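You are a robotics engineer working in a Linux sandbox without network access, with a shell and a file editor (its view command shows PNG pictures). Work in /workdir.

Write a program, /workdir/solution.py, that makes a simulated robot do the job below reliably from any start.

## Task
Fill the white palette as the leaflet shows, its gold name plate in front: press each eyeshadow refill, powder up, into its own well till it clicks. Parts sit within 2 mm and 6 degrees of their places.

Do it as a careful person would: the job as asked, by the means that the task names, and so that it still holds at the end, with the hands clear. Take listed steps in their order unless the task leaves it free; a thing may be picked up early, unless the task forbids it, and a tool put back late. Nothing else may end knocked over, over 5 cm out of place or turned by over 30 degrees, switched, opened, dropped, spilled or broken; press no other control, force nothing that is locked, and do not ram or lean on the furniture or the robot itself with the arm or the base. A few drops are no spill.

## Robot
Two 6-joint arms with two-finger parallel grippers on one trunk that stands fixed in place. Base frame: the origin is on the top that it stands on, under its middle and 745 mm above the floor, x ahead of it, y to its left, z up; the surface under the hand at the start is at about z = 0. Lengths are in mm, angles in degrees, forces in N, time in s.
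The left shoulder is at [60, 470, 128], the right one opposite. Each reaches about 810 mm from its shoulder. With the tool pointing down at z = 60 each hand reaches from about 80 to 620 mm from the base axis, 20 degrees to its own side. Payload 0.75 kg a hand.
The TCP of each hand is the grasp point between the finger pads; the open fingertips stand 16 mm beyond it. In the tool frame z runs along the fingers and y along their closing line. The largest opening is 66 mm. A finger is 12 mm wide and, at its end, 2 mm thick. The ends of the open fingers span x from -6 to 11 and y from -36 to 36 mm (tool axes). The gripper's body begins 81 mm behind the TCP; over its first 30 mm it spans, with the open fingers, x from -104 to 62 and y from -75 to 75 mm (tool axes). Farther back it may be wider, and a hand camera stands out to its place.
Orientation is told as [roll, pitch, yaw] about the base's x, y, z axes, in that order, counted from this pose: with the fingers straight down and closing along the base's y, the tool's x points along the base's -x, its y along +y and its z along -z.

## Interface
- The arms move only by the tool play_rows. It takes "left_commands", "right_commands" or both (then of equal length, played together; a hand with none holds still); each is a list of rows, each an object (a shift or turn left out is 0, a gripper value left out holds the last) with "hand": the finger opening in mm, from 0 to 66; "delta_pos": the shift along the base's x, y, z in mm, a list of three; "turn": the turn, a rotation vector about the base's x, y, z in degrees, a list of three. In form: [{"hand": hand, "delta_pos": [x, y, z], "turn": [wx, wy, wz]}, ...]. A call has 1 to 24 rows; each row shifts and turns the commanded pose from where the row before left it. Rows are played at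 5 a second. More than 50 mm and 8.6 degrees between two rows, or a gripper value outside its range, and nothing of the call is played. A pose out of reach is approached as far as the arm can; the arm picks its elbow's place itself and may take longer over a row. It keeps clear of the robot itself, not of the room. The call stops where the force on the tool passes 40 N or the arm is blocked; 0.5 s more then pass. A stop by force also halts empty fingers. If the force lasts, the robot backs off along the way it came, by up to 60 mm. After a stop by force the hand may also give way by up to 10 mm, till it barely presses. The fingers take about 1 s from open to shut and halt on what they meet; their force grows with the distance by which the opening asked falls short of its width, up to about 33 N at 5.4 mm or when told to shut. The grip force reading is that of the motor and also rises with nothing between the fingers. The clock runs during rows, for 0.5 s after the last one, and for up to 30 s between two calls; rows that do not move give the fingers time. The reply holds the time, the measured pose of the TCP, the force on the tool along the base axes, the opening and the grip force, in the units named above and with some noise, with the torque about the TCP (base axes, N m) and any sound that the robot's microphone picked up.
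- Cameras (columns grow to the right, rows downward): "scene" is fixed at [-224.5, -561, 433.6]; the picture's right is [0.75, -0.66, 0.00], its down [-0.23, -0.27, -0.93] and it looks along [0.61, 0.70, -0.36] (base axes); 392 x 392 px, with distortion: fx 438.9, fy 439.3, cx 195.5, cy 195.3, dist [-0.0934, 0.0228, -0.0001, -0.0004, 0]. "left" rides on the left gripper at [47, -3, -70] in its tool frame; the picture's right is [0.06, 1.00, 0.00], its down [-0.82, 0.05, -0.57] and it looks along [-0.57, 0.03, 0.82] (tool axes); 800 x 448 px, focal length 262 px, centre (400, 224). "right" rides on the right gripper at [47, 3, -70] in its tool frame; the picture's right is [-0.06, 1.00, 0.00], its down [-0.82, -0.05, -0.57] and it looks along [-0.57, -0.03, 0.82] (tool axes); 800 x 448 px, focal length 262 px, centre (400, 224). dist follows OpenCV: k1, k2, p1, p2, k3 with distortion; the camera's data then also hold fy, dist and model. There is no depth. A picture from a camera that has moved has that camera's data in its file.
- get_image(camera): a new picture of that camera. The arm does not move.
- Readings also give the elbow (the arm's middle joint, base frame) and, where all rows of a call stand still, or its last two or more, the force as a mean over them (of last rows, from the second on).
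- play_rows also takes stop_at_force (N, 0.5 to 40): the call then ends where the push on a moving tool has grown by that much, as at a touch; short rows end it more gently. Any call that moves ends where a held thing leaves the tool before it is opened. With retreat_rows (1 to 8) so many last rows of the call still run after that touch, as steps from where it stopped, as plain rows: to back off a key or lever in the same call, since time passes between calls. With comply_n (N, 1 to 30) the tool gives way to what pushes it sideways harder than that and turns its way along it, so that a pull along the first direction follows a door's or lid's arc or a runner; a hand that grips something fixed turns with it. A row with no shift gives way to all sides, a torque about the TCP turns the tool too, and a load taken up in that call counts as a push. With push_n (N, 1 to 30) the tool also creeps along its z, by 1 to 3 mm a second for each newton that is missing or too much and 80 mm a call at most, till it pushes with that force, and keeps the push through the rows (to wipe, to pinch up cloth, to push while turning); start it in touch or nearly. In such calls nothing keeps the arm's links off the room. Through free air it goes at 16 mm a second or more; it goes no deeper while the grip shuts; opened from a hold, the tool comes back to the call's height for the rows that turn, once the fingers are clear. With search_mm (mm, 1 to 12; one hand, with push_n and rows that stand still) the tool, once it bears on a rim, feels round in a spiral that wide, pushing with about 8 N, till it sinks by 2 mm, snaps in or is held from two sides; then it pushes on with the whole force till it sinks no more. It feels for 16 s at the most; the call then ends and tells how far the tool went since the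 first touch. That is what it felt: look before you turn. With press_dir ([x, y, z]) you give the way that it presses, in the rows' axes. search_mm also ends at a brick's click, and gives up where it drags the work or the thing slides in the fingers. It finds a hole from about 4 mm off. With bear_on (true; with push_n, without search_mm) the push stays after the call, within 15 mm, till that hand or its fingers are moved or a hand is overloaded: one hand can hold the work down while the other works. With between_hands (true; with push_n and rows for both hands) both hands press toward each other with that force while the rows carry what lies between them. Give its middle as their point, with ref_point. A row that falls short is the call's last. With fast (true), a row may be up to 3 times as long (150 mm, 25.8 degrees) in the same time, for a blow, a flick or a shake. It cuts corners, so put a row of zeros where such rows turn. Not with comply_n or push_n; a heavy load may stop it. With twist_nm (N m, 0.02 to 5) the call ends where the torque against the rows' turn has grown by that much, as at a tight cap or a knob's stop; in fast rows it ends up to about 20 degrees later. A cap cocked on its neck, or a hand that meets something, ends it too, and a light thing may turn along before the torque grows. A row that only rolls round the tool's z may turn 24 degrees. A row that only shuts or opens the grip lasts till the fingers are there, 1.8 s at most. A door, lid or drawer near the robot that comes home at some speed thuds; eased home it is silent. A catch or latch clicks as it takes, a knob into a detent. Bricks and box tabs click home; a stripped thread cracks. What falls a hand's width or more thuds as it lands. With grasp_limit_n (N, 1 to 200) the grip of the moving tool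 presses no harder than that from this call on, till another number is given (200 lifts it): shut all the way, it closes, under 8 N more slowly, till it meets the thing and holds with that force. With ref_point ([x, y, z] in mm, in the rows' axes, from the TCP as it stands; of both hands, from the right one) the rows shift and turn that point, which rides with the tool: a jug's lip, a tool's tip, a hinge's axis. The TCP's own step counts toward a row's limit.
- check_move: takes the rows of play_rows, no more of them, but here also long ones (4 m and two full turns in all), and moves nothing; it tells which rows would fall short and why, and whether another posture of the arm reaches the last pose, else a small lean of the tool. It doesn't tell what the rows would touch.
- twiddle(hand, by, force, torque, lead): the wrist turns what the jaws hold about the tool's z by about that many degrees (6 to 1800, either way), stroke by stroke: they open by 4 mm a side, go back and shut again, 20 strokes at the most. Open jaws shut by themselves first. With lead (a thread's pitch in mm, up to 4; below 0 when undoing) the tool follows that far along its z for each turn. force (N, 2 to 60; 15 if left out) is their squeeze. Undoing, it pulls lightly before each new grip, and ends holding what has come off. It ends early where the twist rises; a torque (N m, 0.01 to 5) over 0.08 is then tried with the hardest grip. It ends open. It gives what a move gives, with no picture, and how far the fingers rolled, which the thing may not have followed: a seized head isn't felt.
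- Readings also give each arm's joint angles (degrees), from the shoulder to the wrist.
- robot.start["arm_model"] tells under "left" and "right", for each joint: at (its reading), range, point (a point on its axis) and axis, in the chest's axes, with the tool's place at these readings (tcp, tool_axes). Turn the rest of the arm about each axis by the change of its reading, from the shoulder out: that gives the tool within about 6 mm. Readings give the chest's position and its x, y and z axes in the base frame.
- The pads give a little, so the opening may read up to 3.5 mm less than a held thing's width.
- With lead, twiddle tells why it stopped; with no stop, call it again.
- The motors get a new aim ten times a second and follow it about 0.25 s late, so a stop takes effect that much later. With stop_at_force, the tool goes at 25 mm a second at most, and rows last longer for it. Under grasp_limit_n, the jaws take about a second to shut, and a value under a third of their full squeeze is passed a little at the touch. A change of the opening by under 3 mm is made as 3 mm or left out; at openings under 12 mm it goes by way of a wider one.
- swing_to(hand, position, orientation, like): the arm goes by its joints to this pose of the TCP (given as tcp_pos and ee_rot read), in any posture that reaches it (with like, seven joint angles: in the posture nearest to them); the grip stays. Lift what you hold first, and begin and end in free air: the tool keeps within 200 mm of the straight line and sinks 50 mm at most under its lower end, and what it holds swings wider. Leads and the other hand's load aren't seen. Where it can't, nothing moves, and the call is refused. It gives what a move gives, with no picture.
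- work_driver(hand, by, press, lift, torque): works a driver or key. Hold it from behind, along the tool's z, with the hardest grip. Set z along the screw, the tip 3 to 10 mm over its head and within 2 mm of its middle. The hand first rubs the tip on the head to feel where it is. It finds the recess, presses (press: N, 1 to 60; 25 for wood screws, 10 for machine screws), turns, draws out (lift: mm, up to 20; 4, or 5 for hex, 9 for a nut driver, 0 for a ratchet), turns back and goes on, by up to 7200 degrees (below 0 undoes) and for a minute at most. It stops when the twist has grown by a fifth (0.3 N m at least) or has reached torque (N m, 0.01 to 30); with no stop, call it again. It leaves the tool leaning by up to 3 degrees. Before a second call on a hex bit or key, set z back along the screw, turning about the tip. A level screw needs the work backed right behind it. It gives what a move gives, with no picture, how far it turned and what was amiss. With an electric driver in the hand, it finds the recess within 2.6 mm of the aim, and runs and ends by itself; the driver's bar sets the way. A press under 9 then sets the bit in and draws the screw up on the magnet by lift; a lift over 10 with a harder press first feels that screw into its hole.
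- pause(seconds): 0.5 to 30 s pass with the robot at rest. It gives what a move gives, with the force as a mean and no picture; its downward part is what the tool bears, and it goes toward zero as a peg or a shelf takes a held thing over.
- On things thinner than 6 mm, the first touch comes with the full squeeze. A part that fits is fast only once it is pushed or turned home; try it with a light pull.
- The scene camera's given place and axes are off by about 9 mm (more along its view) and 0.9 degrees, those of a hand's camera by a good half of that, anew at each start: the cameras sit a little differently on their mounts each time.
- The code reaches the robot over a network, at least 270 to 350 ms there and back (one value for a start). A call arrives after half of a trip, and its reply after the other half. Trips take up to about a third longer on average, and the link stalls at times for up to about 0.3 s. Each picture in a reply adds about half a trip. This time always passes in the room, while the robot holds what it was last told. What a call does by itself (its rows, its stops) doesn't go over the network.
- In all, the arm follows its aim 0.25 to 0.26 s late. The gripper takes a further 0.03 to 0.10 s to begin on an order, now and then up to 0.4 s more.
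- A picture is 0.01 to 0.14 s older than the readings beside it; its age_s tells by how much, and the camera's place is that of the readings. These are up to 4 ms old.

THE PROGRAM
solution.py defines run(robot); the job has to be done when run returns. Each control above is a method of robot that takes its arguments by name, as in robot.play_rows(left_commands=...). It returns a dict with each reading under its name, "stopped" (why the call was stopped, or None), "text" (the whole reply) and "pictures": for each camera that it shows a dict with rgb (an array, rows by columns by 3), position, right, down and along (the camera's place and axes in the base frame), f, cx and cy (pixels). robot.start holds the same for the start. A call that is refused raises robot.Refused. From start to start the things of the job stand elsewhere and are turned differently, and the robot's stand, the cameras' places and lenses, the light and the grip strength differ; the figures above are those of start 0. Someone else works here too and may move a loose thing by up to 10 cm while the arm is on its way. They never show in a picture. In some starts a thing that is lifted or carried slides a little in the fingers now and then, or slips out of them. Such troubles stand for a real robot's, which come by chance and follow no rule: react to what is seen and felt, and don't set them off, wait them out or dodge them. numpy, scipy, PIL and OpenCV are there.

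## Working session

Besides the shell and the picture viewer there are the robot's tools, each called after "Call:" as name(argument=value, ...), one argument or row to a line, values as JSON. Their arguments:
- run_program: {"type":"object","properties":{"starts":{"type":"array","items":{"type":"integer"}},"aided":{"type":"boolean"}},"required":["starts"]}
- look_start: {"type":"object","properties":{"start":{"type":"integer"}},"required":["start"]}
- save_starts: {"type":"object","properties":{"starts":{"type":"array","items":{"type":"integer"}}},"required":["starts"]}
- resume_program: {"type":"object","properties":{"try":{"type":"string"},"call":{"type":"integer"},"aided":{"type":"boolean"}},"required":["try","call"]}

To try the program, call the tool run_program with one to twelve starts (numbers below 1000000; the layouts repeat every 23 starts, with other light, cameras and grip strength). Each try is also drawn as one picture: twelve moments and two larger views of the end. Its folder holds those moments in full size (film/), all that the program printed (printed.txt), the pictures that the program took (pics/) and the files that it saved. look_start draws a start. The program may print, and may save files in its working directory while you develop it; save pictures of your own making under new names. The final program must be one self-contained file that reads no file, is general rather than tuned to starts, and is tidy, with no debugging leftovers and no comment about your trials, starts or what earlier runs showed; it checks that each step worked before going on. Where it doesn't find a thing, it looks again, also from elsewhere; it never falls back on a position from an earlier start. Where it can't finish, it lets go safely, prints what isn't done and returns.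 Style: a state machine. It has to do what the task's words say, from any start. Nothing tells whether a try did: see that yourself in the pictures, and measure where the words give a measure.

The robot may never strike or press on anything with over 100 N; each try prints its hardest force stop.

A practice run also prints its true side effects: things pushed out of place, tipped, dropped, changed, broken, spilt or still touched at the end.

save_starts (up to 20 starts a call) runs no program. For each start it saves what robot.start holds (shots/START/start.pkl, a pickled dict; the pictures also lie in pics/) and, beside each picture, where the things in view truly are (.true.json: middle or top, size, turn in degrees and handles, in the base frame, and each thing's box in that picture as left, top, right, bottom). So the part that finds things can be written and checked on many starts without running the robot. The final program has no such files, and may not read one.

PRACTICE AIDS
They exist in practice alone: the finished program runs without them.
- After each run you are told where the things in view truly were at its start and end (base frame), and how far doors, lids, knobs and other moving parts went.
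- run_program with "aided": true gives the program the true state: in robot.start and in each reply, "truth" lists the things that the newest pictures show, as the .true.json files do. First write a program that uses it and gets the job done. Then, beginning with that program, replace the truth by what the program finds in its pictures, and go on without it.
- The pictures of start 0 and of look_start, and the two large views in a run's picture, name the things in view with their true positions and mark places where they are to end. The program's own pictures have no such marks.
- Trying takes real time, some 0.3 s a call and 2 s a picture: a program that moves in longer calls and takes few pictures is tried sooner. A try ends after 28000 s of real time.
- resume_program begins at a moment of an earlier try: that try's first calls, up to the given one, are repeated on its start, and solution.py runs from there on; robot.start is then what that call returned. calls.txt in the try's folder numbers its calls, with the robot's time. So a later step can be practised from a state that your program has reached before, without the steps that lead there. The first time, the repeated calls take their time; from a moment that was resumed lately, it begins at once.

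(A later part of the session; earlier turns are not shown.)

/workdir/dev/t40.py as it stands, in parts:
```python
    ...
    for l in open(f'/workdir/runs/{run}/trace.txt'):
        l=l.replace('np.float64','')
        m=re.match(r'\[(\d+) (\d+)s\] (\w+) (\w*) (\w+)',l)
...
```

Call:
run_program(
  starts=[230,231,232,233,234,235,236,237,238,239,240,241],
  aided=false,
)

```text
start 230: the program ran to its end; ended at 524 s after 240 calls; force stops 0; side effects: none; picture: runs/027_start230/film.png
truly, at the start (base frame, mm): white refill palette middle [279.0, 9.0, 17.0], turned -105.0 degrees; cream eyeshadow refill middle [365.0, -215.0, 16.0], turned -90.0 degrees; pink eyeshadow refill middle [245.0, 165.0, 16.0], turned -90.0 degrees; gold eyeshadow refill middle [245.0, -145.0, 16.0], turned -90.0 degrees; orange eyeshadow refill middle [365.0, 235.0, 16.0], turned -90.0 degrees; red eyeshadow refill middle [348.0, 176.0, 16.0], turned -179.0 degrees; purple eyeshadow refill middle [245.0, -215.0, 16.0], turned -90.0 degrees; teal eyeshadow refill middle [248.0, 246.0, 16.0], turned 117.0 degrees; brown eyeshadow refill middle [365.0, -145.0, 16.0], turned -90.0 degrees; black eyeshadow refill middle [305.0, 200.0, 16.0], turned -90.0 degrees; grey work board middle [325.0, 10.0, 5.0], turned -90.0 degrees; palette leaflet middle [592.0, 10.0, 133.0], turned -90.0 degrees
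truly, at the end (base frame, mm): white refill palette middle [293.0, 9.0, 17.0], turned -87.0 degrees; cream eyeshadow refill middle [344.0, 58.0, 25.0], turned 3.0 degrees; pink eyeshadow refill middle [347.0, 12.0, 25.0], turned -87.0 degrees; gold eyeshadow refill middle [350.0, -34.0, 25.0], turned -87.0 degrees; orange eyeshadow refill middle [298.0, 56.0, 25.0], turned -176.0 degrees; red eyeshadow refill middle [301.0, 10.0, 25.0], turned -177.0 degrees; purple eyeshadow refill middle [304.0, -36.0, 25.0], turned -87.0 degrees; teal eyeshadow refill middle [252.0, 53.0, 25.0], turned 95.0 degrees; brown eyeshadow refill middle [255.0, 7.0, 25.0], turned -87.0 degrees; black eyeshadow refill middle [258.0, -39.0, 25.0], turned -87.0 degrees
All refills have clicked into their wells.

start 231: the program ran to its end; ended at 554 s after 250 calls; force stops 0; side effects: none; picture: runs/027_start231/film.png
truly, at the start (base frame, mm): white refill palette middle [278.0, 60.0, 17.0], turned -60.0 degrees; cream eyeshadow refill middle [365.0, -165.0, 16.0], turned -90.0 degrees; pink eyeshadow refill middle [245.0, 215.0, 16.0], turned -90.0 degrees; gold eyeshadow refill middle [242.0, -107.0, 16.0], turned -159.0 degrees; orange eyeshadow refill middle [365.0, 285.0, 16.0], turned -90.0 degrees; red eyeshadow refill middle [365.0, 215.0, 16.0], turned -90.0 degrees; purple eyeshadow refill middle [245.0, -165.0, 16.0], turned -90.0 degrees; teal eyeshadow refill middle [239.0, 303.0, 16.0], turned 35.0 degrees; brown eyeshadow refill middle [365.0, -95.0, 16.0], turned -90.0 degrees; black eyeshadow refill middle [305.0, 250.0, 16.0], turned -90.0 degrees; grey work board middle [325.0, 60.0, 5.0], turned -90.0 degrees; palette leaflet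 middle [597.0, 60.0, 133.0], turned -90.0 degrees
truly, at the end (base frame, mm): white refill palette middle [296.0, 49.0, 17.0], turned -91.0 degrees; cream eyeshadow refill middle [351.0, 94.0, 25.0], turned -90.0 degrees; pink eyeshadow refill middle [350.0, 48.0, 25.0], turned -90.0 degrees; gold eyeshadow refill middle [350.0, 2.0, 25.0], turned 180.0 degrees; orange eyeshadow refill middle [305.0, 94.0, 25.0], turned 180.0 degrees; red eyeshadow refill middle [304.0, 48.0, 25.0], turned 180.0 degrees; purple eyeshadow refill middle [304.0, 2.0, 25.0], turned -91.0 degrees; teal eyeshadow refill middle [259.0, 95.0, 25.0], turned 0.0 degrees; brown eyeshadow refill middle [258.0, 49.0, 25.0], turned -91.0 degrees; black eyeshadow refill middle [258.0, 3.0, 25.0], turned 179.0 degrees; grey work board middle [325.0, 60.0, 5.0], turned -90.0 degrees
All refills have clicked into their wells.

start 232: the program ran to its end; ended at 507 s after 228 calls; force stops 0; side effects: none; picture: runs/027_start232/film.png
truly, at the start (base frame, mm): white refill palette middle [297.0, -90.0, 17.0], turned -90.0 degrees; cream eyeshadow refill middle [365.0, -315.0, 16.0], turned -90.0 degrees; pink eyeshadow refill middle [228.0, 68.0, 16.0], turned 82.0 degrees; gold eyeshadow refill middle [245.0, -245.0, 16.0], turned -90.0 degrees; orange eyeshadow refill middle [365.0, 135.0, 16.0], turned -90.0 degrees; red eyeshadow refill middle [365.0, 65.0, 16.0], turned -90.0 degrees; purple eyeshadow refill middle [245.0, -315.0, 16.0], turned -90.0 degrees; teal eyeshadow refill middle [245.0, 135.0, 16.0], turned -90.0 degrees; brown eyeshadow refill middle [365.0, -245.0, 16.0], turned -90.0 degrees; black eyeshadow refill middle [305.0, 100.0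, 16.0], turned -90.0 degrees; grey work board middle [325.0, -90.0, 5.0], turned -90.0 degrees; palette leaflet middle [592.0, -90.0, 133.0], turned -90.0 degrees
truly, at the end (base frame, mm): white refill palette middle [313.0, -79.0, 17.0], turned -88.0 degrees; cream eyeshadow refill middle [365.0, -31.0, 25.0], turned 1.0 degrees; pink eyeshadow refill middle [367.0, -77.0, 25.0], turned 91.0 degrees; gold eyeshadow refill middle [368.0, -123.0, 25.0], turned -88.0 degrees; orange eyeshadow refill middle [319.0, -33.0, 25.0], turned -177.0 degrees; red eyeshadow refill middle [321.0, -79.0, 25.0], turned -89.0 degrees; purple eyeshadow refill middle [322.0, -125.0, 25.0], turned 1.0 degrees; teal eyeshadow refill middle [273.0, -34.0, 25.0], turned -88.0 degrees; brown eyeshadow refill middle [275.0, -80.0, 25.0], turned 1.0 degrees; black eyeshadow refill middle [276.0, -126.0, 25.0], turned -88.0 degrees; grey work board middle [325.0, -90.0, 5.0], turned -90.0 degrees
All refills have clicked into their wells.

start 233: the program ran to its end; ended at 560 s after 242 calls; force stops 0; side effects: none; picture: runs/027_start233/film.png
truly, at the start (base frame, mm): white refill palette middle [297.0, 60.0, 17.0], turned -90.0 degrees; cream eyeshadow refill middle [365.0, -165.0, 16.0], turned -90.0 degrees; pink eyeshadow refill middle [233.0, 201.0, 16.0], turned -39.0 degrees; gold eyeshadow refill middle [245.0, -95.0, 16.0], turned -90.0 degrees; orange eyeshadow refill middle [365.0, 285.0, 16.0], turned -90.0 degrees; red eyeshadow refill middle [351.0, 197.0, 16.0], turned 117.0 degrees; purple eyeshadow refill middle [245.0, -165.0, 16.0], turned -90.0 degrees; teal eyeshadow refill middle [226.0, 277.0, 16.0], turned -93.0 degrees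; brown eyeshadow refill middle [355.0, -114.0, 16.0], turned -79.0 degrees; black eyeshadow refill middle [305.0, 250.0, 16.0], turned -90.0 degrees; grey work board middle [325.0, 60.0, 5.0], turned -90.0 degrees; palette leaflet middle [596.0, 51.0, 133.0], turned -89.0 degrees
truly, at the end (base frame, mm): white refill palette middle [313.0, 49.0, 17.0], turned -92.0 degrees; cream eyeshadow refill middle [368.0, 93.0, 25.0], turned -1.0 degrees; pink eyeshadow refill middle [367.0, 47.0, 25.0], turned -91.0 degrees; gold eyeshadow refill middle [365.0, 1.0, 25.0], turned -91.0 degrees; orange eyeshadow refill middle [322.0, 95.0, 25.0], turned 179.0 degrees; red eyeshadow refill middle [321.0, 49.0, 25.0], turned 88.0 degrees; purple eyeshadow refill middle [319.0, 3.0, 25.0], turned -92.0 degrees; teal eyeshadow refill middle [276.0, 96.0, 25.0], turned -91.0 degrees; brown eyeshadow refill middle [275.0, 50.0, 25.0], turned -1.0 degrees; black eyeshadow refill middle [273.0, 4.0, 25.0], turned 178.0 degrees; grey work board middle [325.0, 60.0, 5.0], turned -90.0 degrees
All refills have clicked into their wells.

start 234: the program ran to its end; ended at 527 s after 243 calls; force stops 0; side effects: none; picture: runs/027_start234/film.png
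truly, at the start (base frame, mm): white refill palette middle [289.0, -16.0, 17.0], turned 172.0 degrees; cream eyeshadow refill middle [365.0, -265.0, 16.0], turned -90.0 degrees; pink eyeshadow refill middle [245.0, 115.0, 16.0], turned -90.0 degrees; gold eyeshadow refill middle [245.0, -195.0, 16.0], turned -90.0 degrees; orange eyeshadow refill middle [365.0, 185.0, 16.0], turned -90.0 degrees; red eyeshadow refill middle [365.0, 115.0, 16.0], turned -90.0 degrees; purple eyeshadow refill middle [245.0, -265.0, 16.0], turned -90.0 degrees; teal eyeshadow refill middle [251.0, 199.0, 16.0], turned -55.0 degrees; brown eyeshadow refill middle [365.0, -195.0, 16.0], turned -90.0 degrees; black eyeshadow refill middle [305.0, 150.0, 16.0], turned -90.0 degrees; grey work board middle [325.0, -40.0, 5.0], turned -90.0 degrees; palette leaflet middle [592.0, -40.0, 133.0], turned -90.0 degrees
truly, at the end (base frame, mm): white refill palette middle [302.0, -22.0, 17.0], turned -89.0 degrees; cream eyeshadow refill middle [355.0, 26.0, 25.0], turned 1.0 degrees; pink eyeshadow refill middle [356.0, -20.0, 25.0], turned -89.0 degrees; gold eyeshadow refill middle [357.0, -66.0, 25.0], turned -89.0 degrees; orange eyeshadow refill middle [309.0, 25.0, 25.0], turned -179.0 degrees; red eyeshadow refill middle [310.0, -21.0, 25.0], turned -90.0 degrees; purple eyeshadow refill middle [311.0, -67.0, 25.0], turned -89.0 degrees; teal eyeshadow refill middle [264.0, 24.0, 25.0], turned -88.0 degrees; brown eyeshadow refill middle [264.0, -22.0, 25.0], turned 1.0 degrees; black eyeshadow refill middle [265.0, -68.0, 25.0], turned -88.0 degrees; grey work board middle [325.0, -40.0, 5.0], turned -90.0 degrees
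All refills have clicked into their wells.

start 235: the program ran to its end; ended at 513 s after 232 calls; force stops 0; side effects: none; picture: runs/027_start235/film.png
truly, at the start (base frame, mm): white refill palette middle [297.0, -40.0, 17.0], turned -90.0 degrees; cream eyeshadow refill middle [380.0, -259.0, 16.0], turned 161.0 degrees; pink eyeshadow refill middle [245.0, 115.0, 16.0], turned -90.0 degrees; gold eyeshadow refill middle [253.0, -191.0, 16.0], turned -60.0 degrees; orange eyeshadow refill middle [365.0, 185.0, 16.0], turned -90.0 degrees; red eyeshadow refill middle [365.0, 115.0, 16.0], turned -90.0 degrees; purple eyeshadow refill middle [245.0, -265.0, 16.0], turned -90.0 degrees; teal eyeshadow refill middle [245.0, 185.0, 16.0], turned -90.0 degrees; brown eyeshadow refill middle [365.0, -195.0, 16.0], turned -90.0 degrees; black eyeshadow refill middle [305.0, 150.0, 16.0], turned -90.0 degrees; grey work board middle [325.0, -40.0, 5.0], turned -90.0 degrees; palette leaflet middle [592.0, -40.0, 133.0], turned -90.0 degrees
truly, at the end (base frame, mm): white refill palette middle [311.0, -39.0, 17.0], turned -89.0 degrees; cream eyeshadow refill middle [364.0, 8.0, 25.0], turned -180.0 degrees; pink eyeshadow refill middle [365.0, -38.0, 25.0], turned -90.0 degrees; gold eyeshadow refill middle [366.0, -84.0, 25.0], turned 0.0 degrees; orange eyeshadow refill middle [318.0, 7.0, 25.0], turned -89.0 degrees; red eyeshadow refill middle [319.0, -39.0, 25.0], turned -89.0 degrees; purple eyeshadow refill middle [320.0, -85.0, 25.0], turned -90.0 degrees; teal eyeshadow refill middle [272.0, 6.0, 25.0], turned -88.0 degrees; brown eyeshadow refill middle [273.0, -40.0, 25.0], turned 0.0 degrees; black eyeshadow refill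 middle [274.0, -86.0, 25.0], turned -88.0 degrees
take_refill: the refill is not where it was
All refills have clicked into their wells.

start 236: the program ran to its end; ended at 509 s after 237 calls; force stops 0; side effects: none; picture: runs/027_start236/film.png
truly, at the start (base frame, mm): white refill palette middle [297.0, -40.0, 17.0], turned -90.0 degrees; cream eyeshadow refill middle [349.0, -249.0, 16.0], turned 64.0 degrees; pink eyeshadow refill middle [245.0, 115.0, 16.0], turned -90.0 degrees; gold eyeshadow refill middle [245.0, -195.0, 16.0], turned -90.0 degrees; orange eyeshadow refill middle [365.0, 185.0, 16.0], turned -90.0 degrees; red eyeshadow refill middle [365.0, 115.0, 16.0], turned -90.0 degrees; purple eyeshadow refill middle [245.0, -265.0, 16.0], turned -90.0 degrees; teal eyeshadow refill middle [251.0, 167.0, 16.0], turned -75.0 degrees; brown eyeshadow refill middle [365.0, -195.0, 16.0], turned -90.0 degrees; black eyeshadow refill middle [305.0, 150.0, 16.0], turned -90.0 degrees; grey work board middle [325.0, -40.0, 5.0], turned -90.0 degrees; palette leaflet middle [600.0, -23.0, 133.0], turned -90.0 degrees
truly, at the end (base frame, mm): white refill palette middle [311.0, -39.0, 17.0], turned -88.0 degrees; cream eyeshadow refill middle [364.0, 9.0, 25.0], turned 92.0 degrees; pink eyeshadow refill middle [365.0, -37.0, 25.0], turned -88.0 degrees; gold eyeshadow refill middle [367.0, -83.0, 25.0], turned -88.0 degrees; orange eyeshadow refill middle [318.0, 7.0, 25.0], turned -177.0 degrees; red eyeshadow refill middle [319.0, -39.0, 25.0], turned -87.0 degrees; purple eyeshadow refill middle [321.0, -85.0, 25.0], turned -88.0 degrees; teal eyeshadow refill middle [272.0, 6.0, 25.0], turned -87.0 degrees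; brown eyeshadow refill middle [273.0, -40.0, 25.0], turned 1.0 degrees; black eyeshadow refill middle [275.0, -86.0, 25.0], turned -88.0 degrees
take_refill: the refill is not where it was
All refills have clicked into their wells.

start 237: the program ran to its end; ended at 579 s after 247 calls; force stops 0; side effects: none; picture: runs/027_start237/film.png
truly, at the start (base frame, mm): white refill palette middle [297.0, 10.0, 17.0], turned -90.0 degrees; cream eyeshadow refill middle [365.0, -215.0, 16.0], turned -90.0 degrees; pink eyeshadow refill middle [245.0, 165.0, 16.0], turned -90.0 degrees; gold eyeshadow refill middle [245.0, -145.0, 16.0], turned -90.0 degrees; orange eyeshadow refill middle [365.0, 235.0, 16.0], turned -90.0 degrees; red eyeshadow refill middle [365.0, 165.0, 16.0], turned -90.0 degrees; purple eyeshadow refill middle [245.0, -215.0, 16.0], turned -90.0 degrees; teal eyeshadow refill middle [259.0, 217.0, 16.0], turned -81.0 degrees; brown eyeshadow refill middle [365.0, -145.0, 16.0], turned -90.0 degrees; black eyeshadow refill middle [305.0, 200.0, 16.0], turned -90.0 degrees; grey work board middle [325.0, 10.0, 5.0], turned -90.0 degrees; palette leaflet middle [592.0, 10.0, 133.0], turned -90.0 degrees
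truly, at the end (base frame, mm): white refill palette middle [312.0, -1.0, 17.0], turned -90.0 degrees; cream eyeshadow refill middle [366.0, 45.0, 25.0], turned -1.0 degrees; pink eyeshadow refill middle [366.0, -1.0, 25.0], turned -90.0 degrees; gold eyeshadow refill middle [366.0, -47.0, 25.0], turned -90.0 degrees; orange eyeshadow refill middle [320.0, 45.0, 25.0], turned 180.0 degrees; red eyeshadow refill middle [320.0, -1.0, 25.0], turned -180.0 degrees; purple eyeshadow refill middle [320.0, -47.0, 25.0], turned -90.0 degrees; teal eyeshadow refill middle [274.0, 45.0, 25.0], turned -90.0 degrees; brown eyeshadow refill middle [274.0, -1.0, 25.0], turned -90.0 degrees; black eyeshadow refill middle [274.0, -47.0, 25.0], turned -180.0 degrees
All refills have clicked into their wells.

start 238: the program ran to its end; ended at 565 s after 249 calls; force stops 0; side effects: none; picture: runs/027_start238/film.png
truly, at the start (base frame, mm): white refill palette middle [297.0, 60.0, 17.0], turned -90.0 degrees; cream eyeshadow refill middle [365.0, -165.0, 16.0], turned -90.0 degrees; pink eyeshadow refill middle [245.0, 215.0, 16.0], turned -90.0 degrees; gold eyeshadow refill middle [245.0, -95.0, 16.0], turned -90.0 degrees; orange eyeshadow refill middle [365.0, 285.0, 16.0], turned -90.0 degrees; red eyeshadow refill middle [365.0, 215.0, 16.0], turned -90.0 degrees; purple eyeshadow refill middle [245.0, -165.0, 16.0], turned -90.0 degrees; teal eyeshadow refill middle [245.0, 285.0, 16.0], turned -90.0 degrees; brown eyeshadow refill middle [368.0, -84.0, 16.0], turned 178.0 degrees; black eyeshadow refill middle [305.0, 250.0, 16.0], turned -90.0 degrees; grey work board middle [325.0, 60.0, 5.0], turned -90.0 degrees; palette leaflet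 middle [592.0, 60.0, 133.0], turned -90.0 degrees
truly, at the end (base frame, mm): white refill palette middle [312.0, 52.0, 17.0], turned -91.0 degrees; cream eyeshadow refill middle [367.0, 97.0, 25.0], turned -91.0 degrees; pink eyeshadow refill middle [366.0, 51.0, 25.0], turned -91.0 degrees; gold eyeshadow refill middle [365.0, 5.0, 25.0], turned -91.0 degrees; orange eyeshadow refill middle [321.0, 98.0, 25.0], turned 180.0 degrees; red eyeshadow refill middle [320.0, 52.0, 25.0], turned 178.0 degrees; purple eyeshadow refill middle [319.0, 6.0, 25.0], turned -92.0 degrees; teal eyeshadow refill middle [275.0, 99.0, 25.0], turned 179.0 degrees; brown eyeshadow refill middle [274.0, 53.0, 25.0], turned 178.0 degrees; black eyeshadow refill middle [273.0, 7.0, 25.0], turned 179.0 degrees; grey work board middle [325.0, 60.0, 5.0], turned -90.0 degrees
All refills have clicked into their wells.

start 239: the program ran to its end; ended at 511 s after 227 calls; force stops 0; side effects: none; picture: runs/027_start239/film.png
truly, at the start (base frame, mm): white refill palette middle [297.0, 10.0, 17.0], turned -90.0 degrees; cream eyeshadow refill middle [365.0, -215.0, 16.0], turned -90.0 degrees; pink eyeshadow refill middle [245.0, 165.0, 16.0], turned -90.0 degrees; gold eyeshadow refill middle [245.0, -145.0, 16.0], turned -90.0 degrees; orange eyeshadow refill middle [378.0, 218.0, 16.0], turned -82.0 degrees; red eyeshadow refill middle [365.0, 165.0, 16.0], turned -90.0 degrees; purple eyeshadow refill middle [245.0, -215.0, 16.0], turned -90.0 degrees; teal eyeshadow refill middle [245.0, 235.0, 16.0], turned -90.0 degrees; brown eyeshadow refill middle [361.0, -163.0, 16.0], turned 78.0 degrees; black eyeshadow refill middle [305.0, 200.0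, 16.0], turned -90.0 degrees; grey work board middle [325.0, 10.0, 5.0], turned -90.0 degrees; palette leaflet middle [594.0, 21.0, 133.0], turned -90.0 degrees
truly, at the end (base frame, mm): white refill palette middle [312.0, 9.0, 17.0], turned -89.0 degrees; cream eyeshadow refill middle [365.0, 56.0, 25.0], turned 1.0 degrees; pink eyeshadow refill middle [366.0, 10.0, 25.0], turned -88.0 degrees; gold eyeshadow refill middle [366.0, -36.0, 25.0], turned -90.0 degrees; orange eyeshadow refill middle [319.0, 55.0, 25.0], turned -179.0 degrees; red eyeshadow refill middle [320.0, 9.0, 25.0], turned -89.0 degrees; purple eyeshadow refill middle [320.0, -37.0, 25.0], turned -90.0 degrees; teal eyeshadow refill middle [273.0, 54.0, 25.0], turned -88.0 degrees; brown eyeshadow refill middle [274.0, 8.0, 25.0], turned 90.0 degrees; black eyeshadow refill middle [274.0, -38.0, 25.0], turned -88.0 degrees
All refills have clicked into their wells.

start 240: the program ran to its end; ended at 543 s after 236 calls; force stops 0; side effects: none; picture: runs/027_start240/film.png
truly, at the start (base frame, mm): white refill palette middle [296.0, 125.0, 17.0], turned 76.0 degrees; cream eyeshadow refill middle [368.0, -95.0, 16.0], turned -149.0 degrees; pink eyeshadow refill middle [245.0, 265.0, 16.0], turned -90.0 degrees; gold eyeshadow refill middle [245.0, -45.0, 16.0], turned -90.0 degrees; orange eyeshadow refill middle [365.0, 335.0, 16.0], turned -90.0 degrees; red eyeshadow refill middle [353.0, 264.0, 16.0], turned 92.0 degrees; purple eyeshadow refill middle [245.0, -115.0, 16.0], turned -90.0 degrees; teal eyeshadow refill middle [245.0, 335.0, 16.0], turned -90.0 degrees; brown eyeshadow refill middle [365.0, -45.0, 16.0], turned -90.0 degrees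; black eyeshadow refill middle [305.0, 300.0, 16.0], turned -90.0 degrees; grey work board middle [325.0, 110.0, 5.0], turned -90.0 degrees; palette leaflet middle [592.0, 110.0, 133.0], turned -90.0 degrees
truly, at the end (base frame, mm): white refill palette middle [311.0, 108.0, 17.0], turned -94.0 degrees; cream eyeshadow refill middle [368.0, 150.0, 25.0], turned -94.0 degrees; pink eyeshadow refill middle [365.0, 104.0, 25.0], turned -94.0 degrees; gold eyeshadow refill middle [361.0, 58.0, 25.0], turned -93.0 degrees; orange eyeshadow refill middle [322.0, 153.0, 25.0], turned 177.0 degrees; red eyeshadow refill middle [319.0, 107.0, 25.0], turned -3.0 degrees; purple eyeshadow refill middle [315.0, 62.0, 25.0], turned -94.0 degrees; teal eyeshadow refill middle [276.0, 157.0, 25.0], turned 176.0 degrees; brown eyeshadow refill middle [273.0, 111.0, 25.0], turned -94.0 degrees; black eyeshadow refill middle [270.0, 65.0, 25.0], turned 176.0 degrees; grey work board middle [325.0, 110.0, 5.0], turned -90.0 degrees
All refills have clicked into their wells.

start 241: the program ran to its end; ended at 542 s after 245 calls; force stops 0; side effects: none; picture: runs/027_start241/film.png
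truly, at the start (base frame, mm): white refill palette middle [297.0, 60.0, 17.0], turned -90.0 degrees; cream eyeshadow refill middle [365.0, -165.0, 16.0], turned -90.0 degrees; pink eyeshadow refill middle [245.0, 215.0, 16.0], turned -90.0 degrees; gold eyeshadow refill middle [245.0, -95.0, 16.0], turned -90.0 degrees; orange eyeshadow refill middle [365.0, 285.0, 16.0], turned -90.0 degrees; red eyeshadow refill middle [370.0, 221.0, 16.0], turned -171.0 degrees; purple eyeshadow refill middle [245.0, -165.0, 16.0], turned -90.0 degrees; teal eyeshadow refill middle [245.0, 285.0, 16.0], turned -90.0 degrees; brown eyeshadow refill middle [358.0, -113.0, 16.0], turned 38.0 degrees; black eyeshadow refill middle [306.0, 238.0, 16.0], turned 139.0 degrees; grey work board middle [325.0, 60.0, 5.0], turned -90.0 degrees; palette leaflet middle [592.0, 60.0, 133.0], turned -90.0 degrees
truly, at the end (base frame, mm): white refill palette middle [311.0, 50.0, 17.0], turned -92.0 degrees; cream eyeshadow refill middle [366.0, 95.0, 25.0], turned -1.0 degrees; pink eyeshadow refill middle [365.0, 49.0, 25.0], turned -91.0 degrees; gold eyeshadow refill middle [364.0, 3.0, 25.0], turned -91.0 degrees; orange eyeshadow refill middle [320.0, 96.0, 25.0], turned 179.0 degrees; red eyeshadow refill middle [319.0, 50.0, 25.0], turned 179.0 degrees; purple eyeshadow refill middle [318.0, 4.0, 25.0], turned -93.0 degrees; teal eyeshadow refill middle [274.0, 97.0, 25.0], turned 178.0 degrees; brown eyeshadow refill middle [273.0, 51.0, 25.0], turned 87.0 degrees; black eyeshadow refill middle [272.0, 5.0, 25.0], turned 88.0 degrees; grey work board middle [325.0, 60.0, 5.0], turned -90.0 degrees
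All refills have clicked into their wells.
```

View /workdir/runs/027_start240/film.png

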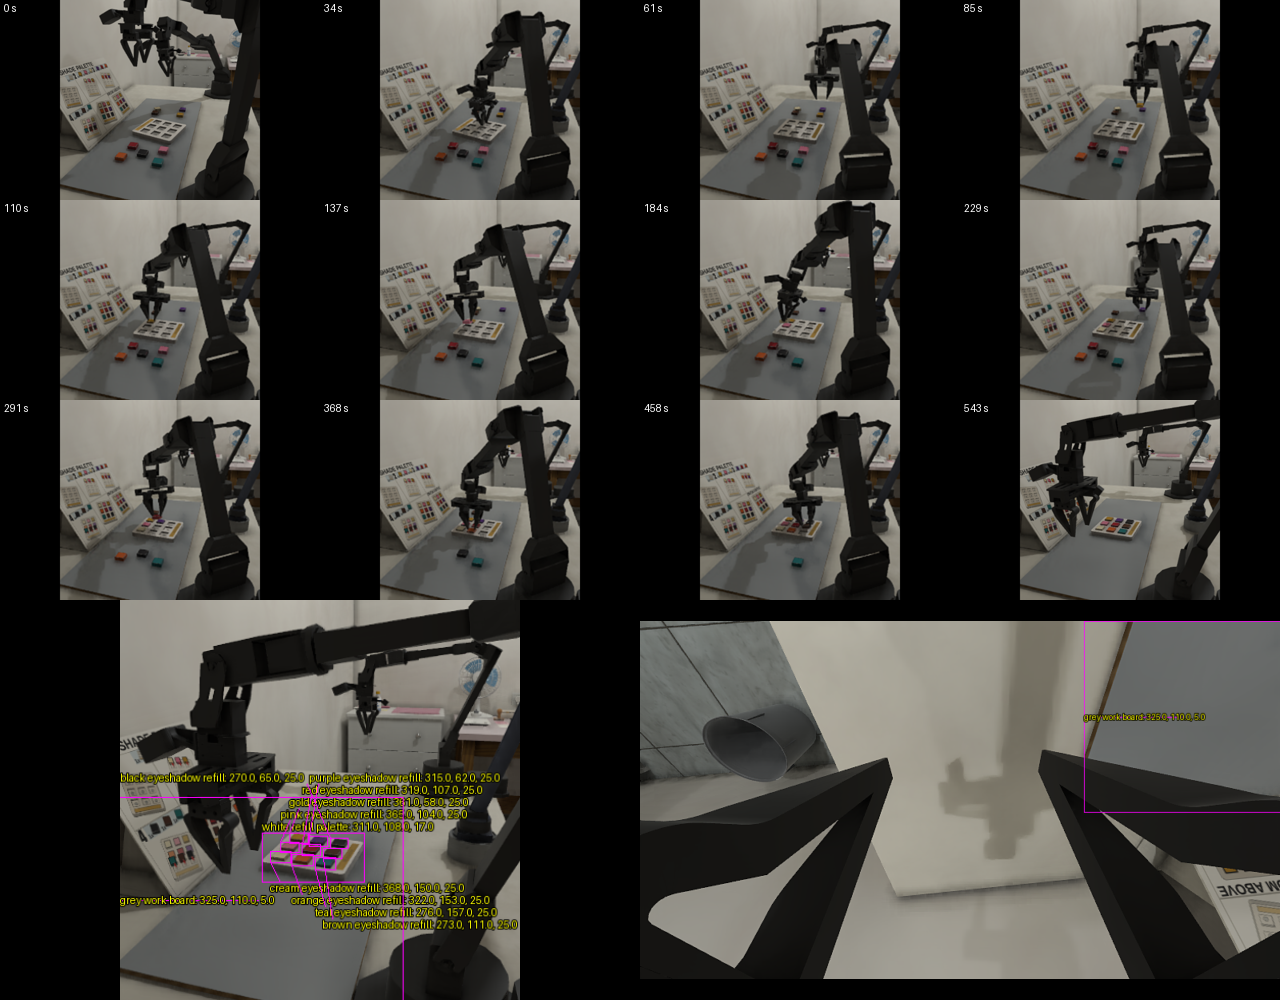

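```bash
cd /workdir; ls runs/027_start240 runs/027_start240/film; for r in runs/027_*; do echo $r $(grep -c . $r/calls.txt) $(grep -ci snap $r/calls.txt); done; sed -n 1,12p runs/027_start240/calls.txt | cut -c1-200; ls start0 start0/pics
```

```text
runs/027_start240:
calls.txt
film
film.png
pics
printed.txt
solution.py

runs/027_start240/film:
00_0s.png
01_34s.png
02_61s.png
03_85s.png
04_110s.png
05_137s.png
06_184s.png
07_229s.png
08_291s.png
09_368s.png
10_458s.png
11_543s.png
runs/027_start230 240 0
runs/027_start231 250 0
runs/027_start232 228 0
runs/027_start233 242 0
runs/027_start234 243 0
runs/027_start235 232 0
runs/027_start236 237 0
runs/027_start237 247 0
runs/027_start238 249 0
runs/027_start239 227 0
runs/027_start240 236 0
runs/027_start241 245 0
1 9.4 s play_rows
2 11.5 s play_rows
3 11.9 s get_image
4 19.0 s play_rows
5 21.7 s play_rows
6 22.1 s get_image
7 27.9 s play_rows
8 28.2 s get_image
9 31.4 s play_rows
10 31.9 s get_image
11 34.5 s play_rows
12 36.6 s play_rows
start0:
pics

start0/pics:
000_left.json
000_left.png
000_right.json
000_right.png
000_scene.json
000_scene.png
```

```bash
cd /workdir; cat > dev/endcheck.py <<'E'
import re,sys,numpy as np
names='gold pink cream purple red orange black brown teal'.split()
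W=[np.array([x*46,y*46+8]) for y in (1,0,-1) for x in (1,0,-1)]
for line in open(sys.argv[1]):
    if not line.strip(): continue
    tag,*v=line.split(); v=np.array(v,float); p,yaw=v[:2],v[2]; R=v[3:].reshape(9,4)
    order='cream pink gold orange red purple teal brown black'.split()
    c,s=np.cos(np.radians(yaw)),np.sin(np.radians(yaw)); M=np.array([[c,-s],[s,c]])
    d=[np.linalg.norm(R[i,:2]-p-M@W[names.index(n)]) for i,n in enumerate(order)]
    a=abs((R[:,3]-yaw+45)%90-45)
    print(tag,'max offset %.1f mm'%max(d),'max turn %.0f'%a.max(),'z',set(R[:,2]),'palette yaw',yaw)
E
cat > dev/end027.txt <<'E'
230 293 9 -87 344 58 25 3 347 12 25 -87 350 -34 25 -87 298 56 25 -176 301 10 25 -177 304 -36 25 -87 252 53 25 95 255 7 25 -87 258 -39 25 -87
231 296 49 -91 351 94 25 -90 350 48 25 -90 350 2 25 180 305 94 25 180 304 48 25 180 304 2 25 -91 259 95 25 0 258 49 25 -91 258 3 25 179
232 313 -79 -88 365 -31 25 1 367 -77 25 91 368 -123 25 -88 319 -33 25 -177 321 -79 25 -89 322 -125 25 1 273 -34 25 -88 275 -80 25 1 276 -126 25 -88
233 313 49 -92 368 93 25 -1 367 47 25 -91 365 1 25 -91 322 95 25 179 321 49 25 88 319 3 25 -92 276 96 25 -91 275 50 25 -1 273 4 25 178
234 302 -22 -89 355 26 25 1 356 -20 25 -89 357 -66 25 -89 309 25 25 -179 310 -21 25 -90 311 -67 25 -89 264 24 25 -88 264 -22 25 1 265 -68 25 -88
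235 311 -39 -89 364 8 25 -180 365 -38 25 -90 366 -84 25 0 318 7 25 -89 319 -39 25 -89 320 -85 25 -90 272 6 25 -88 273 -40 25 0 274 -86 25 -88
236 311 -39 -88 364 9 25 92 365 -37 25 -88 367 -83 25 -88 318 7 25 -177 319 -39 25 -87 321 -85 25 -88 272 6 25 -87 273 -40 25 1 275 -86 25 -88
237 312 -1 -90 366 45 25 -1 366 -1 25 -90 366 -47 25 -90 320 45 25 180 320 -1 25 -180 320 -47 25 -90 274 45 25 -90 274 -1 25 -90 274 -47 25 -180
238 312 52 -91 367 97 25 -91 366 51 25 -91 365 5 25 -91 321 98 25 180 320 52 25 178 319 6 25 -92 275 99 25 179 274 53 25 178 273 7 25 179
239 312 9 -89 365 56 25 1 366 10 25 -88 366 -36 25 -90 319 55 25 -179 320 9 25 -89 320 -37 25 -90 273 54 25 -88 274 8 25 90 274 -38 25 -88
240 311 108 -94 368 150 25 -94 365 104 25 -94 361 58 25 -93 322 153 25 177 319 107 25 -3 315 62 25 -94 276 157 25 176 273 111 25 -94 270 65 25 176
241 311 50 -92 366 95 25 -1 365 49 25 -91 364 3 25 -91 320 96 25 179 319 50 25 179 318 4 25 -93 274 97 25 178 273 51 25 87 272 5 25 88
E
python3 dev/endcheck.py dev/end027.txt | sed 's/np.float64//g'; ls runs/027_start240/pics | (head -5; tail -3); cd dev; python3 - <<'E'
import cv2,glob,numpy as np
f=sorted(glob.glob('/workdir/runs/027_start240/pics/*.png')); 
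a=cv2.imread([x for x in f if 'scene' not in x][2])[::-1,::-1]; b=cv2.imread(f[-1])[::-1,::-1]
s=cv2.imread('/workdir/start0/pics/000_scene.png'); s=cv2.resize(s,(896,896),interpolation=cv2.INTER_CUBIC)
cv2.imwrite('v.png',np.hstack([np.vstack([a,b]),s]))
E
```

```text
230 max offset 0.9 mm max turn 2 z {(25.0)} palette yaw -87.0
231 max offset 1.2 mm max turn 1 z {(25.0)} palette yaw -91.0
232 max offset 0.7 mm max turn 1 z {(25.0)} palette yaw -88.0
233 max offset 0.7 mm max turn 1 z {(25.0)} palette yaw -92.0
234 max offset 1.1 mm max turn 1 z {(25.0)} palette yaw -89.0
235 max offset 0.4 mm max turn 1 z {(25.0)} palette yaw -89.0
236 max offset 0.7 mm max turn 1 z {(25.0)} palette yaw -88.0
237 max offset 0.0 mm max turn 1 z {(25.0)} palette yaw -90.0
238 max offset 0.4 mm max turn 1 z {(25.0)} palette yaw -91.0
239 max offset 0.9 mm max turn 1 z {(25.0)} palette yaw -89.0
240 max offset 0.9 mm max turn 1 z {(25.0)} palette yaw -94.0
241 max offset 1.1 mm max turn 1 z {(25.0)} palette yaw -92.0
000_left.json
000_left.png
000_right.json
000_right.png
000_scene.json
```

View /workdir/dev/v.png

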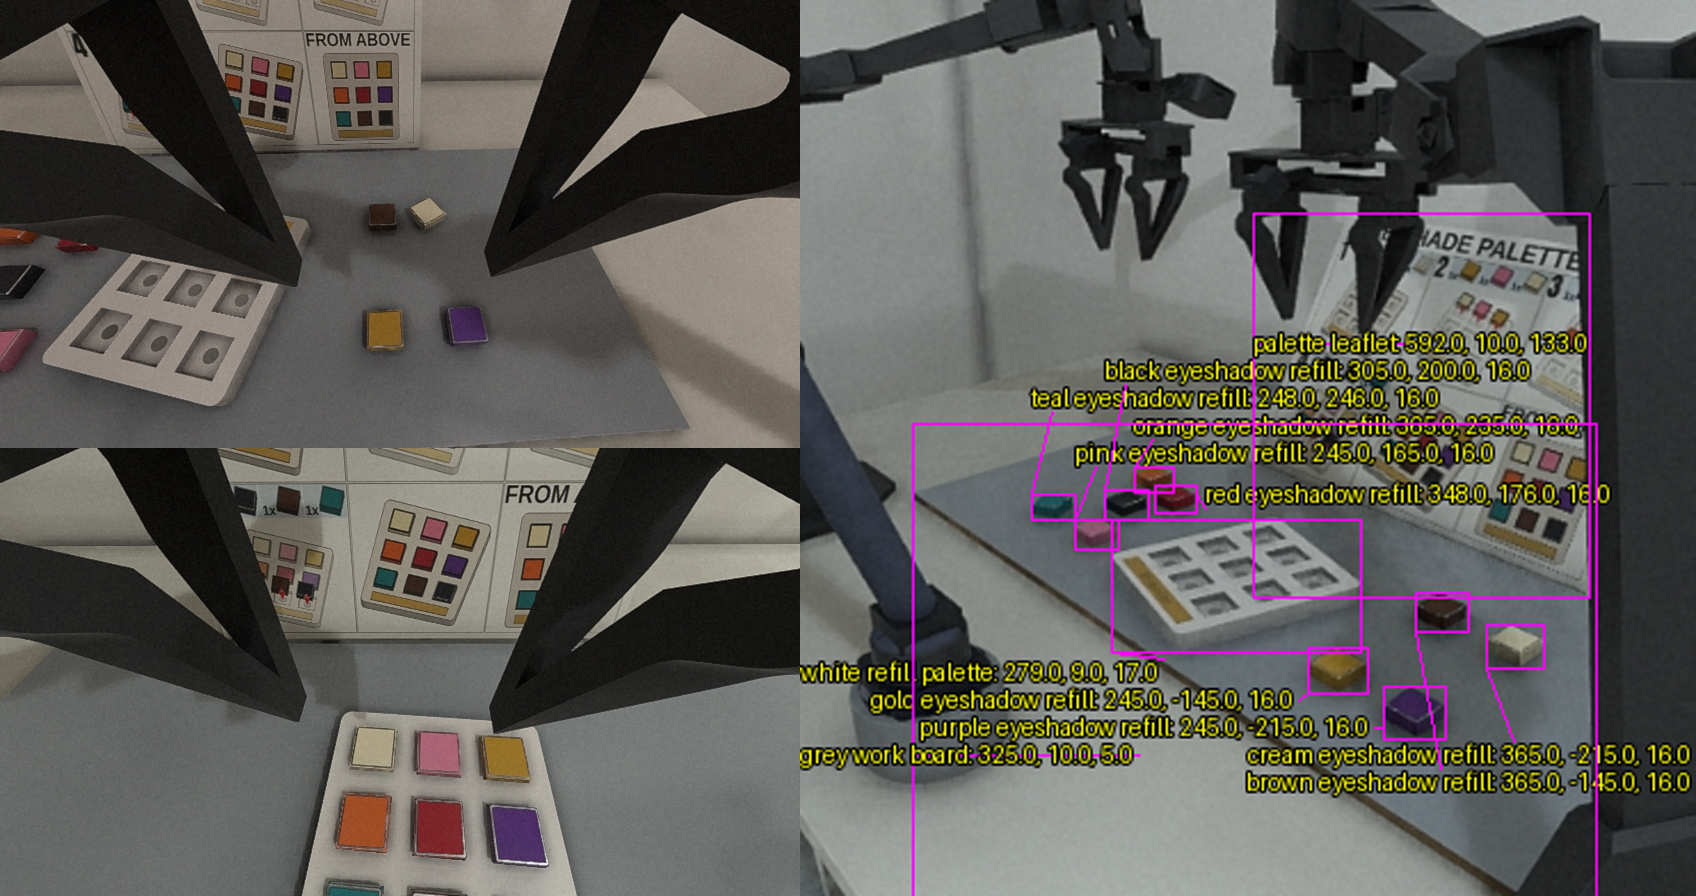

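```bash
cd /workdir; ls runs/027_start235/pics | wc -l; ls runs/027_start235/pics | tr '\n' ' ' | cut -c1-600; for r in 235 236; do echo; awk '{printf "%s", ($4=="get_image"?"G("$1")":".")}' runs/027_start$r/calls.txt; done; cat dev/mont.py
```

```text
148
000_left.json 000_left.png 000_right.json 000_right.png 000_scene.json 000_scene.png 004_right.json 004_right.png 007_right.json 007_right.png 011_left.json 011_left.png 015_right.json 015_right.png 018_right.json 018_right.png 023_right.json 023_right.png 027_right.json 027_right.png 029_right.json 029_right.png 033_right.json 033_right.png 038_right.json 038_right.png 045_right.json 045_right.png 048_right.json 048_right.png 053_right.json 053_right.png 057_right.json 057_right.png 059_right.json 059_right.png 063_right.json 063_right.png 068_right.json 068_right.png 074_right.json 074_right

..G(3).G(5)..G(8)..G(11).G(13)...G(17)..G(20).G(22)..G(25)...G(29)....G(34).G(36)...G(40)..G(43).G(45)..G(48)...G(52)....G(57).G(59)...G(63)..G(66).G(68)..G(71)...G(75)....G(80).G(82)...G(86)..G(89).G(91)..G(94)...G(98).....G(104).G(106)...G(110)..G(113).G(115)..G(118)...G(122)....G(127).G(129)...G(133)..G(136).G(138)..G(141)...G(145)....G(150).G(152)...G(156)..G(159).G(161)...G(165)...G(169).....G(175).G(177)...G(181)..G(184).G(186)..G(189)...G(193).....G(199).G(201)..G(204).G(206).G(208).G(210)...G(214)..G(217).G(219)..G(222)...G(226)....G(231).
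..G(3).G(5)..G(8)..G(11).G(13)..G(16).G(18).G(20)...G(24)..G(27).G(29)..G(32)...G(36)....G(41).G(43)...G(47)..G(50).G(52)..G(55)...G(59)....G(64).G(66)...G(70)..G(73).G(75)..G(78)...G(82)....G(87).G(89)...G(93)..G(96).G(98)..G(101)...G(105).....G(111).G(113)...G(117)..G(120).G(122)..G(125)...G(129)....G(134).G(136)...G(140)..G(143).G(145)..G(148)...G(152)....G(157).G(159)...G(163)..G(166).G(168).G(170).G(172)...G(176)...G(180).....G(186).G(188)...G(192)..G(195).G(197)..G(200)...G(204).....G(210).G(212)...G(216)..G(219).G(221)..G(224)...G(228)....G(233)..G(236).import cv2,numpy as np,sys,glob
def mont(ims,cols,scale=1.0,path='/workdir/dev/v.png'):
    ims=[cv2.resize(i,None,fx=scale,fy=scale,interpolation=cv2.INTER_AREA if scale<1 else cv2.INTER_CUBIC) if scale!=1 else i for i in ims]
    h=max(i.shape[0] for i in ims); w=max(i.shape[1] for i in ims)
    ims=[cv2.copyMakeBorder(np.ascontiguousarray(i),0,h-i.shape[0],0,w-i.shape[1],cv2.BORDER_CONSTANT) for i in ims]
    while len(ims)%cols: ims.append(ims[0]*0)
    cv2.imwrite(path,np.vstack([np.hstack(ims[r:r+cols]) for r in range(0,len(ims),cols)]))
if __name__=='__main__':
    d=sys.argv[1]; cols=int(sys.argv[2]); sc=float(sys.argv[3])
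    fs=sorted(glob.glob(d+'/pics/*.png'))
    fs=[f for f in fs if not f.split('/')[-1].startswith('000')]
    idx=[int(a) for a in sys.argv[4:]] or range(len(fs))
    ims=[]
    for i in idx:
        im=cv2.imread(fs[i])
        if 'scene' not in fs[i]: im=im[::-1,::-1].copy()
        cv2.putText(im,f'{i} '+fs[i].split('/')[-1],(5,20),0,0.7,(0,255,255),2)
        ims.append(im)
    mont(ims,cols,sc)
```

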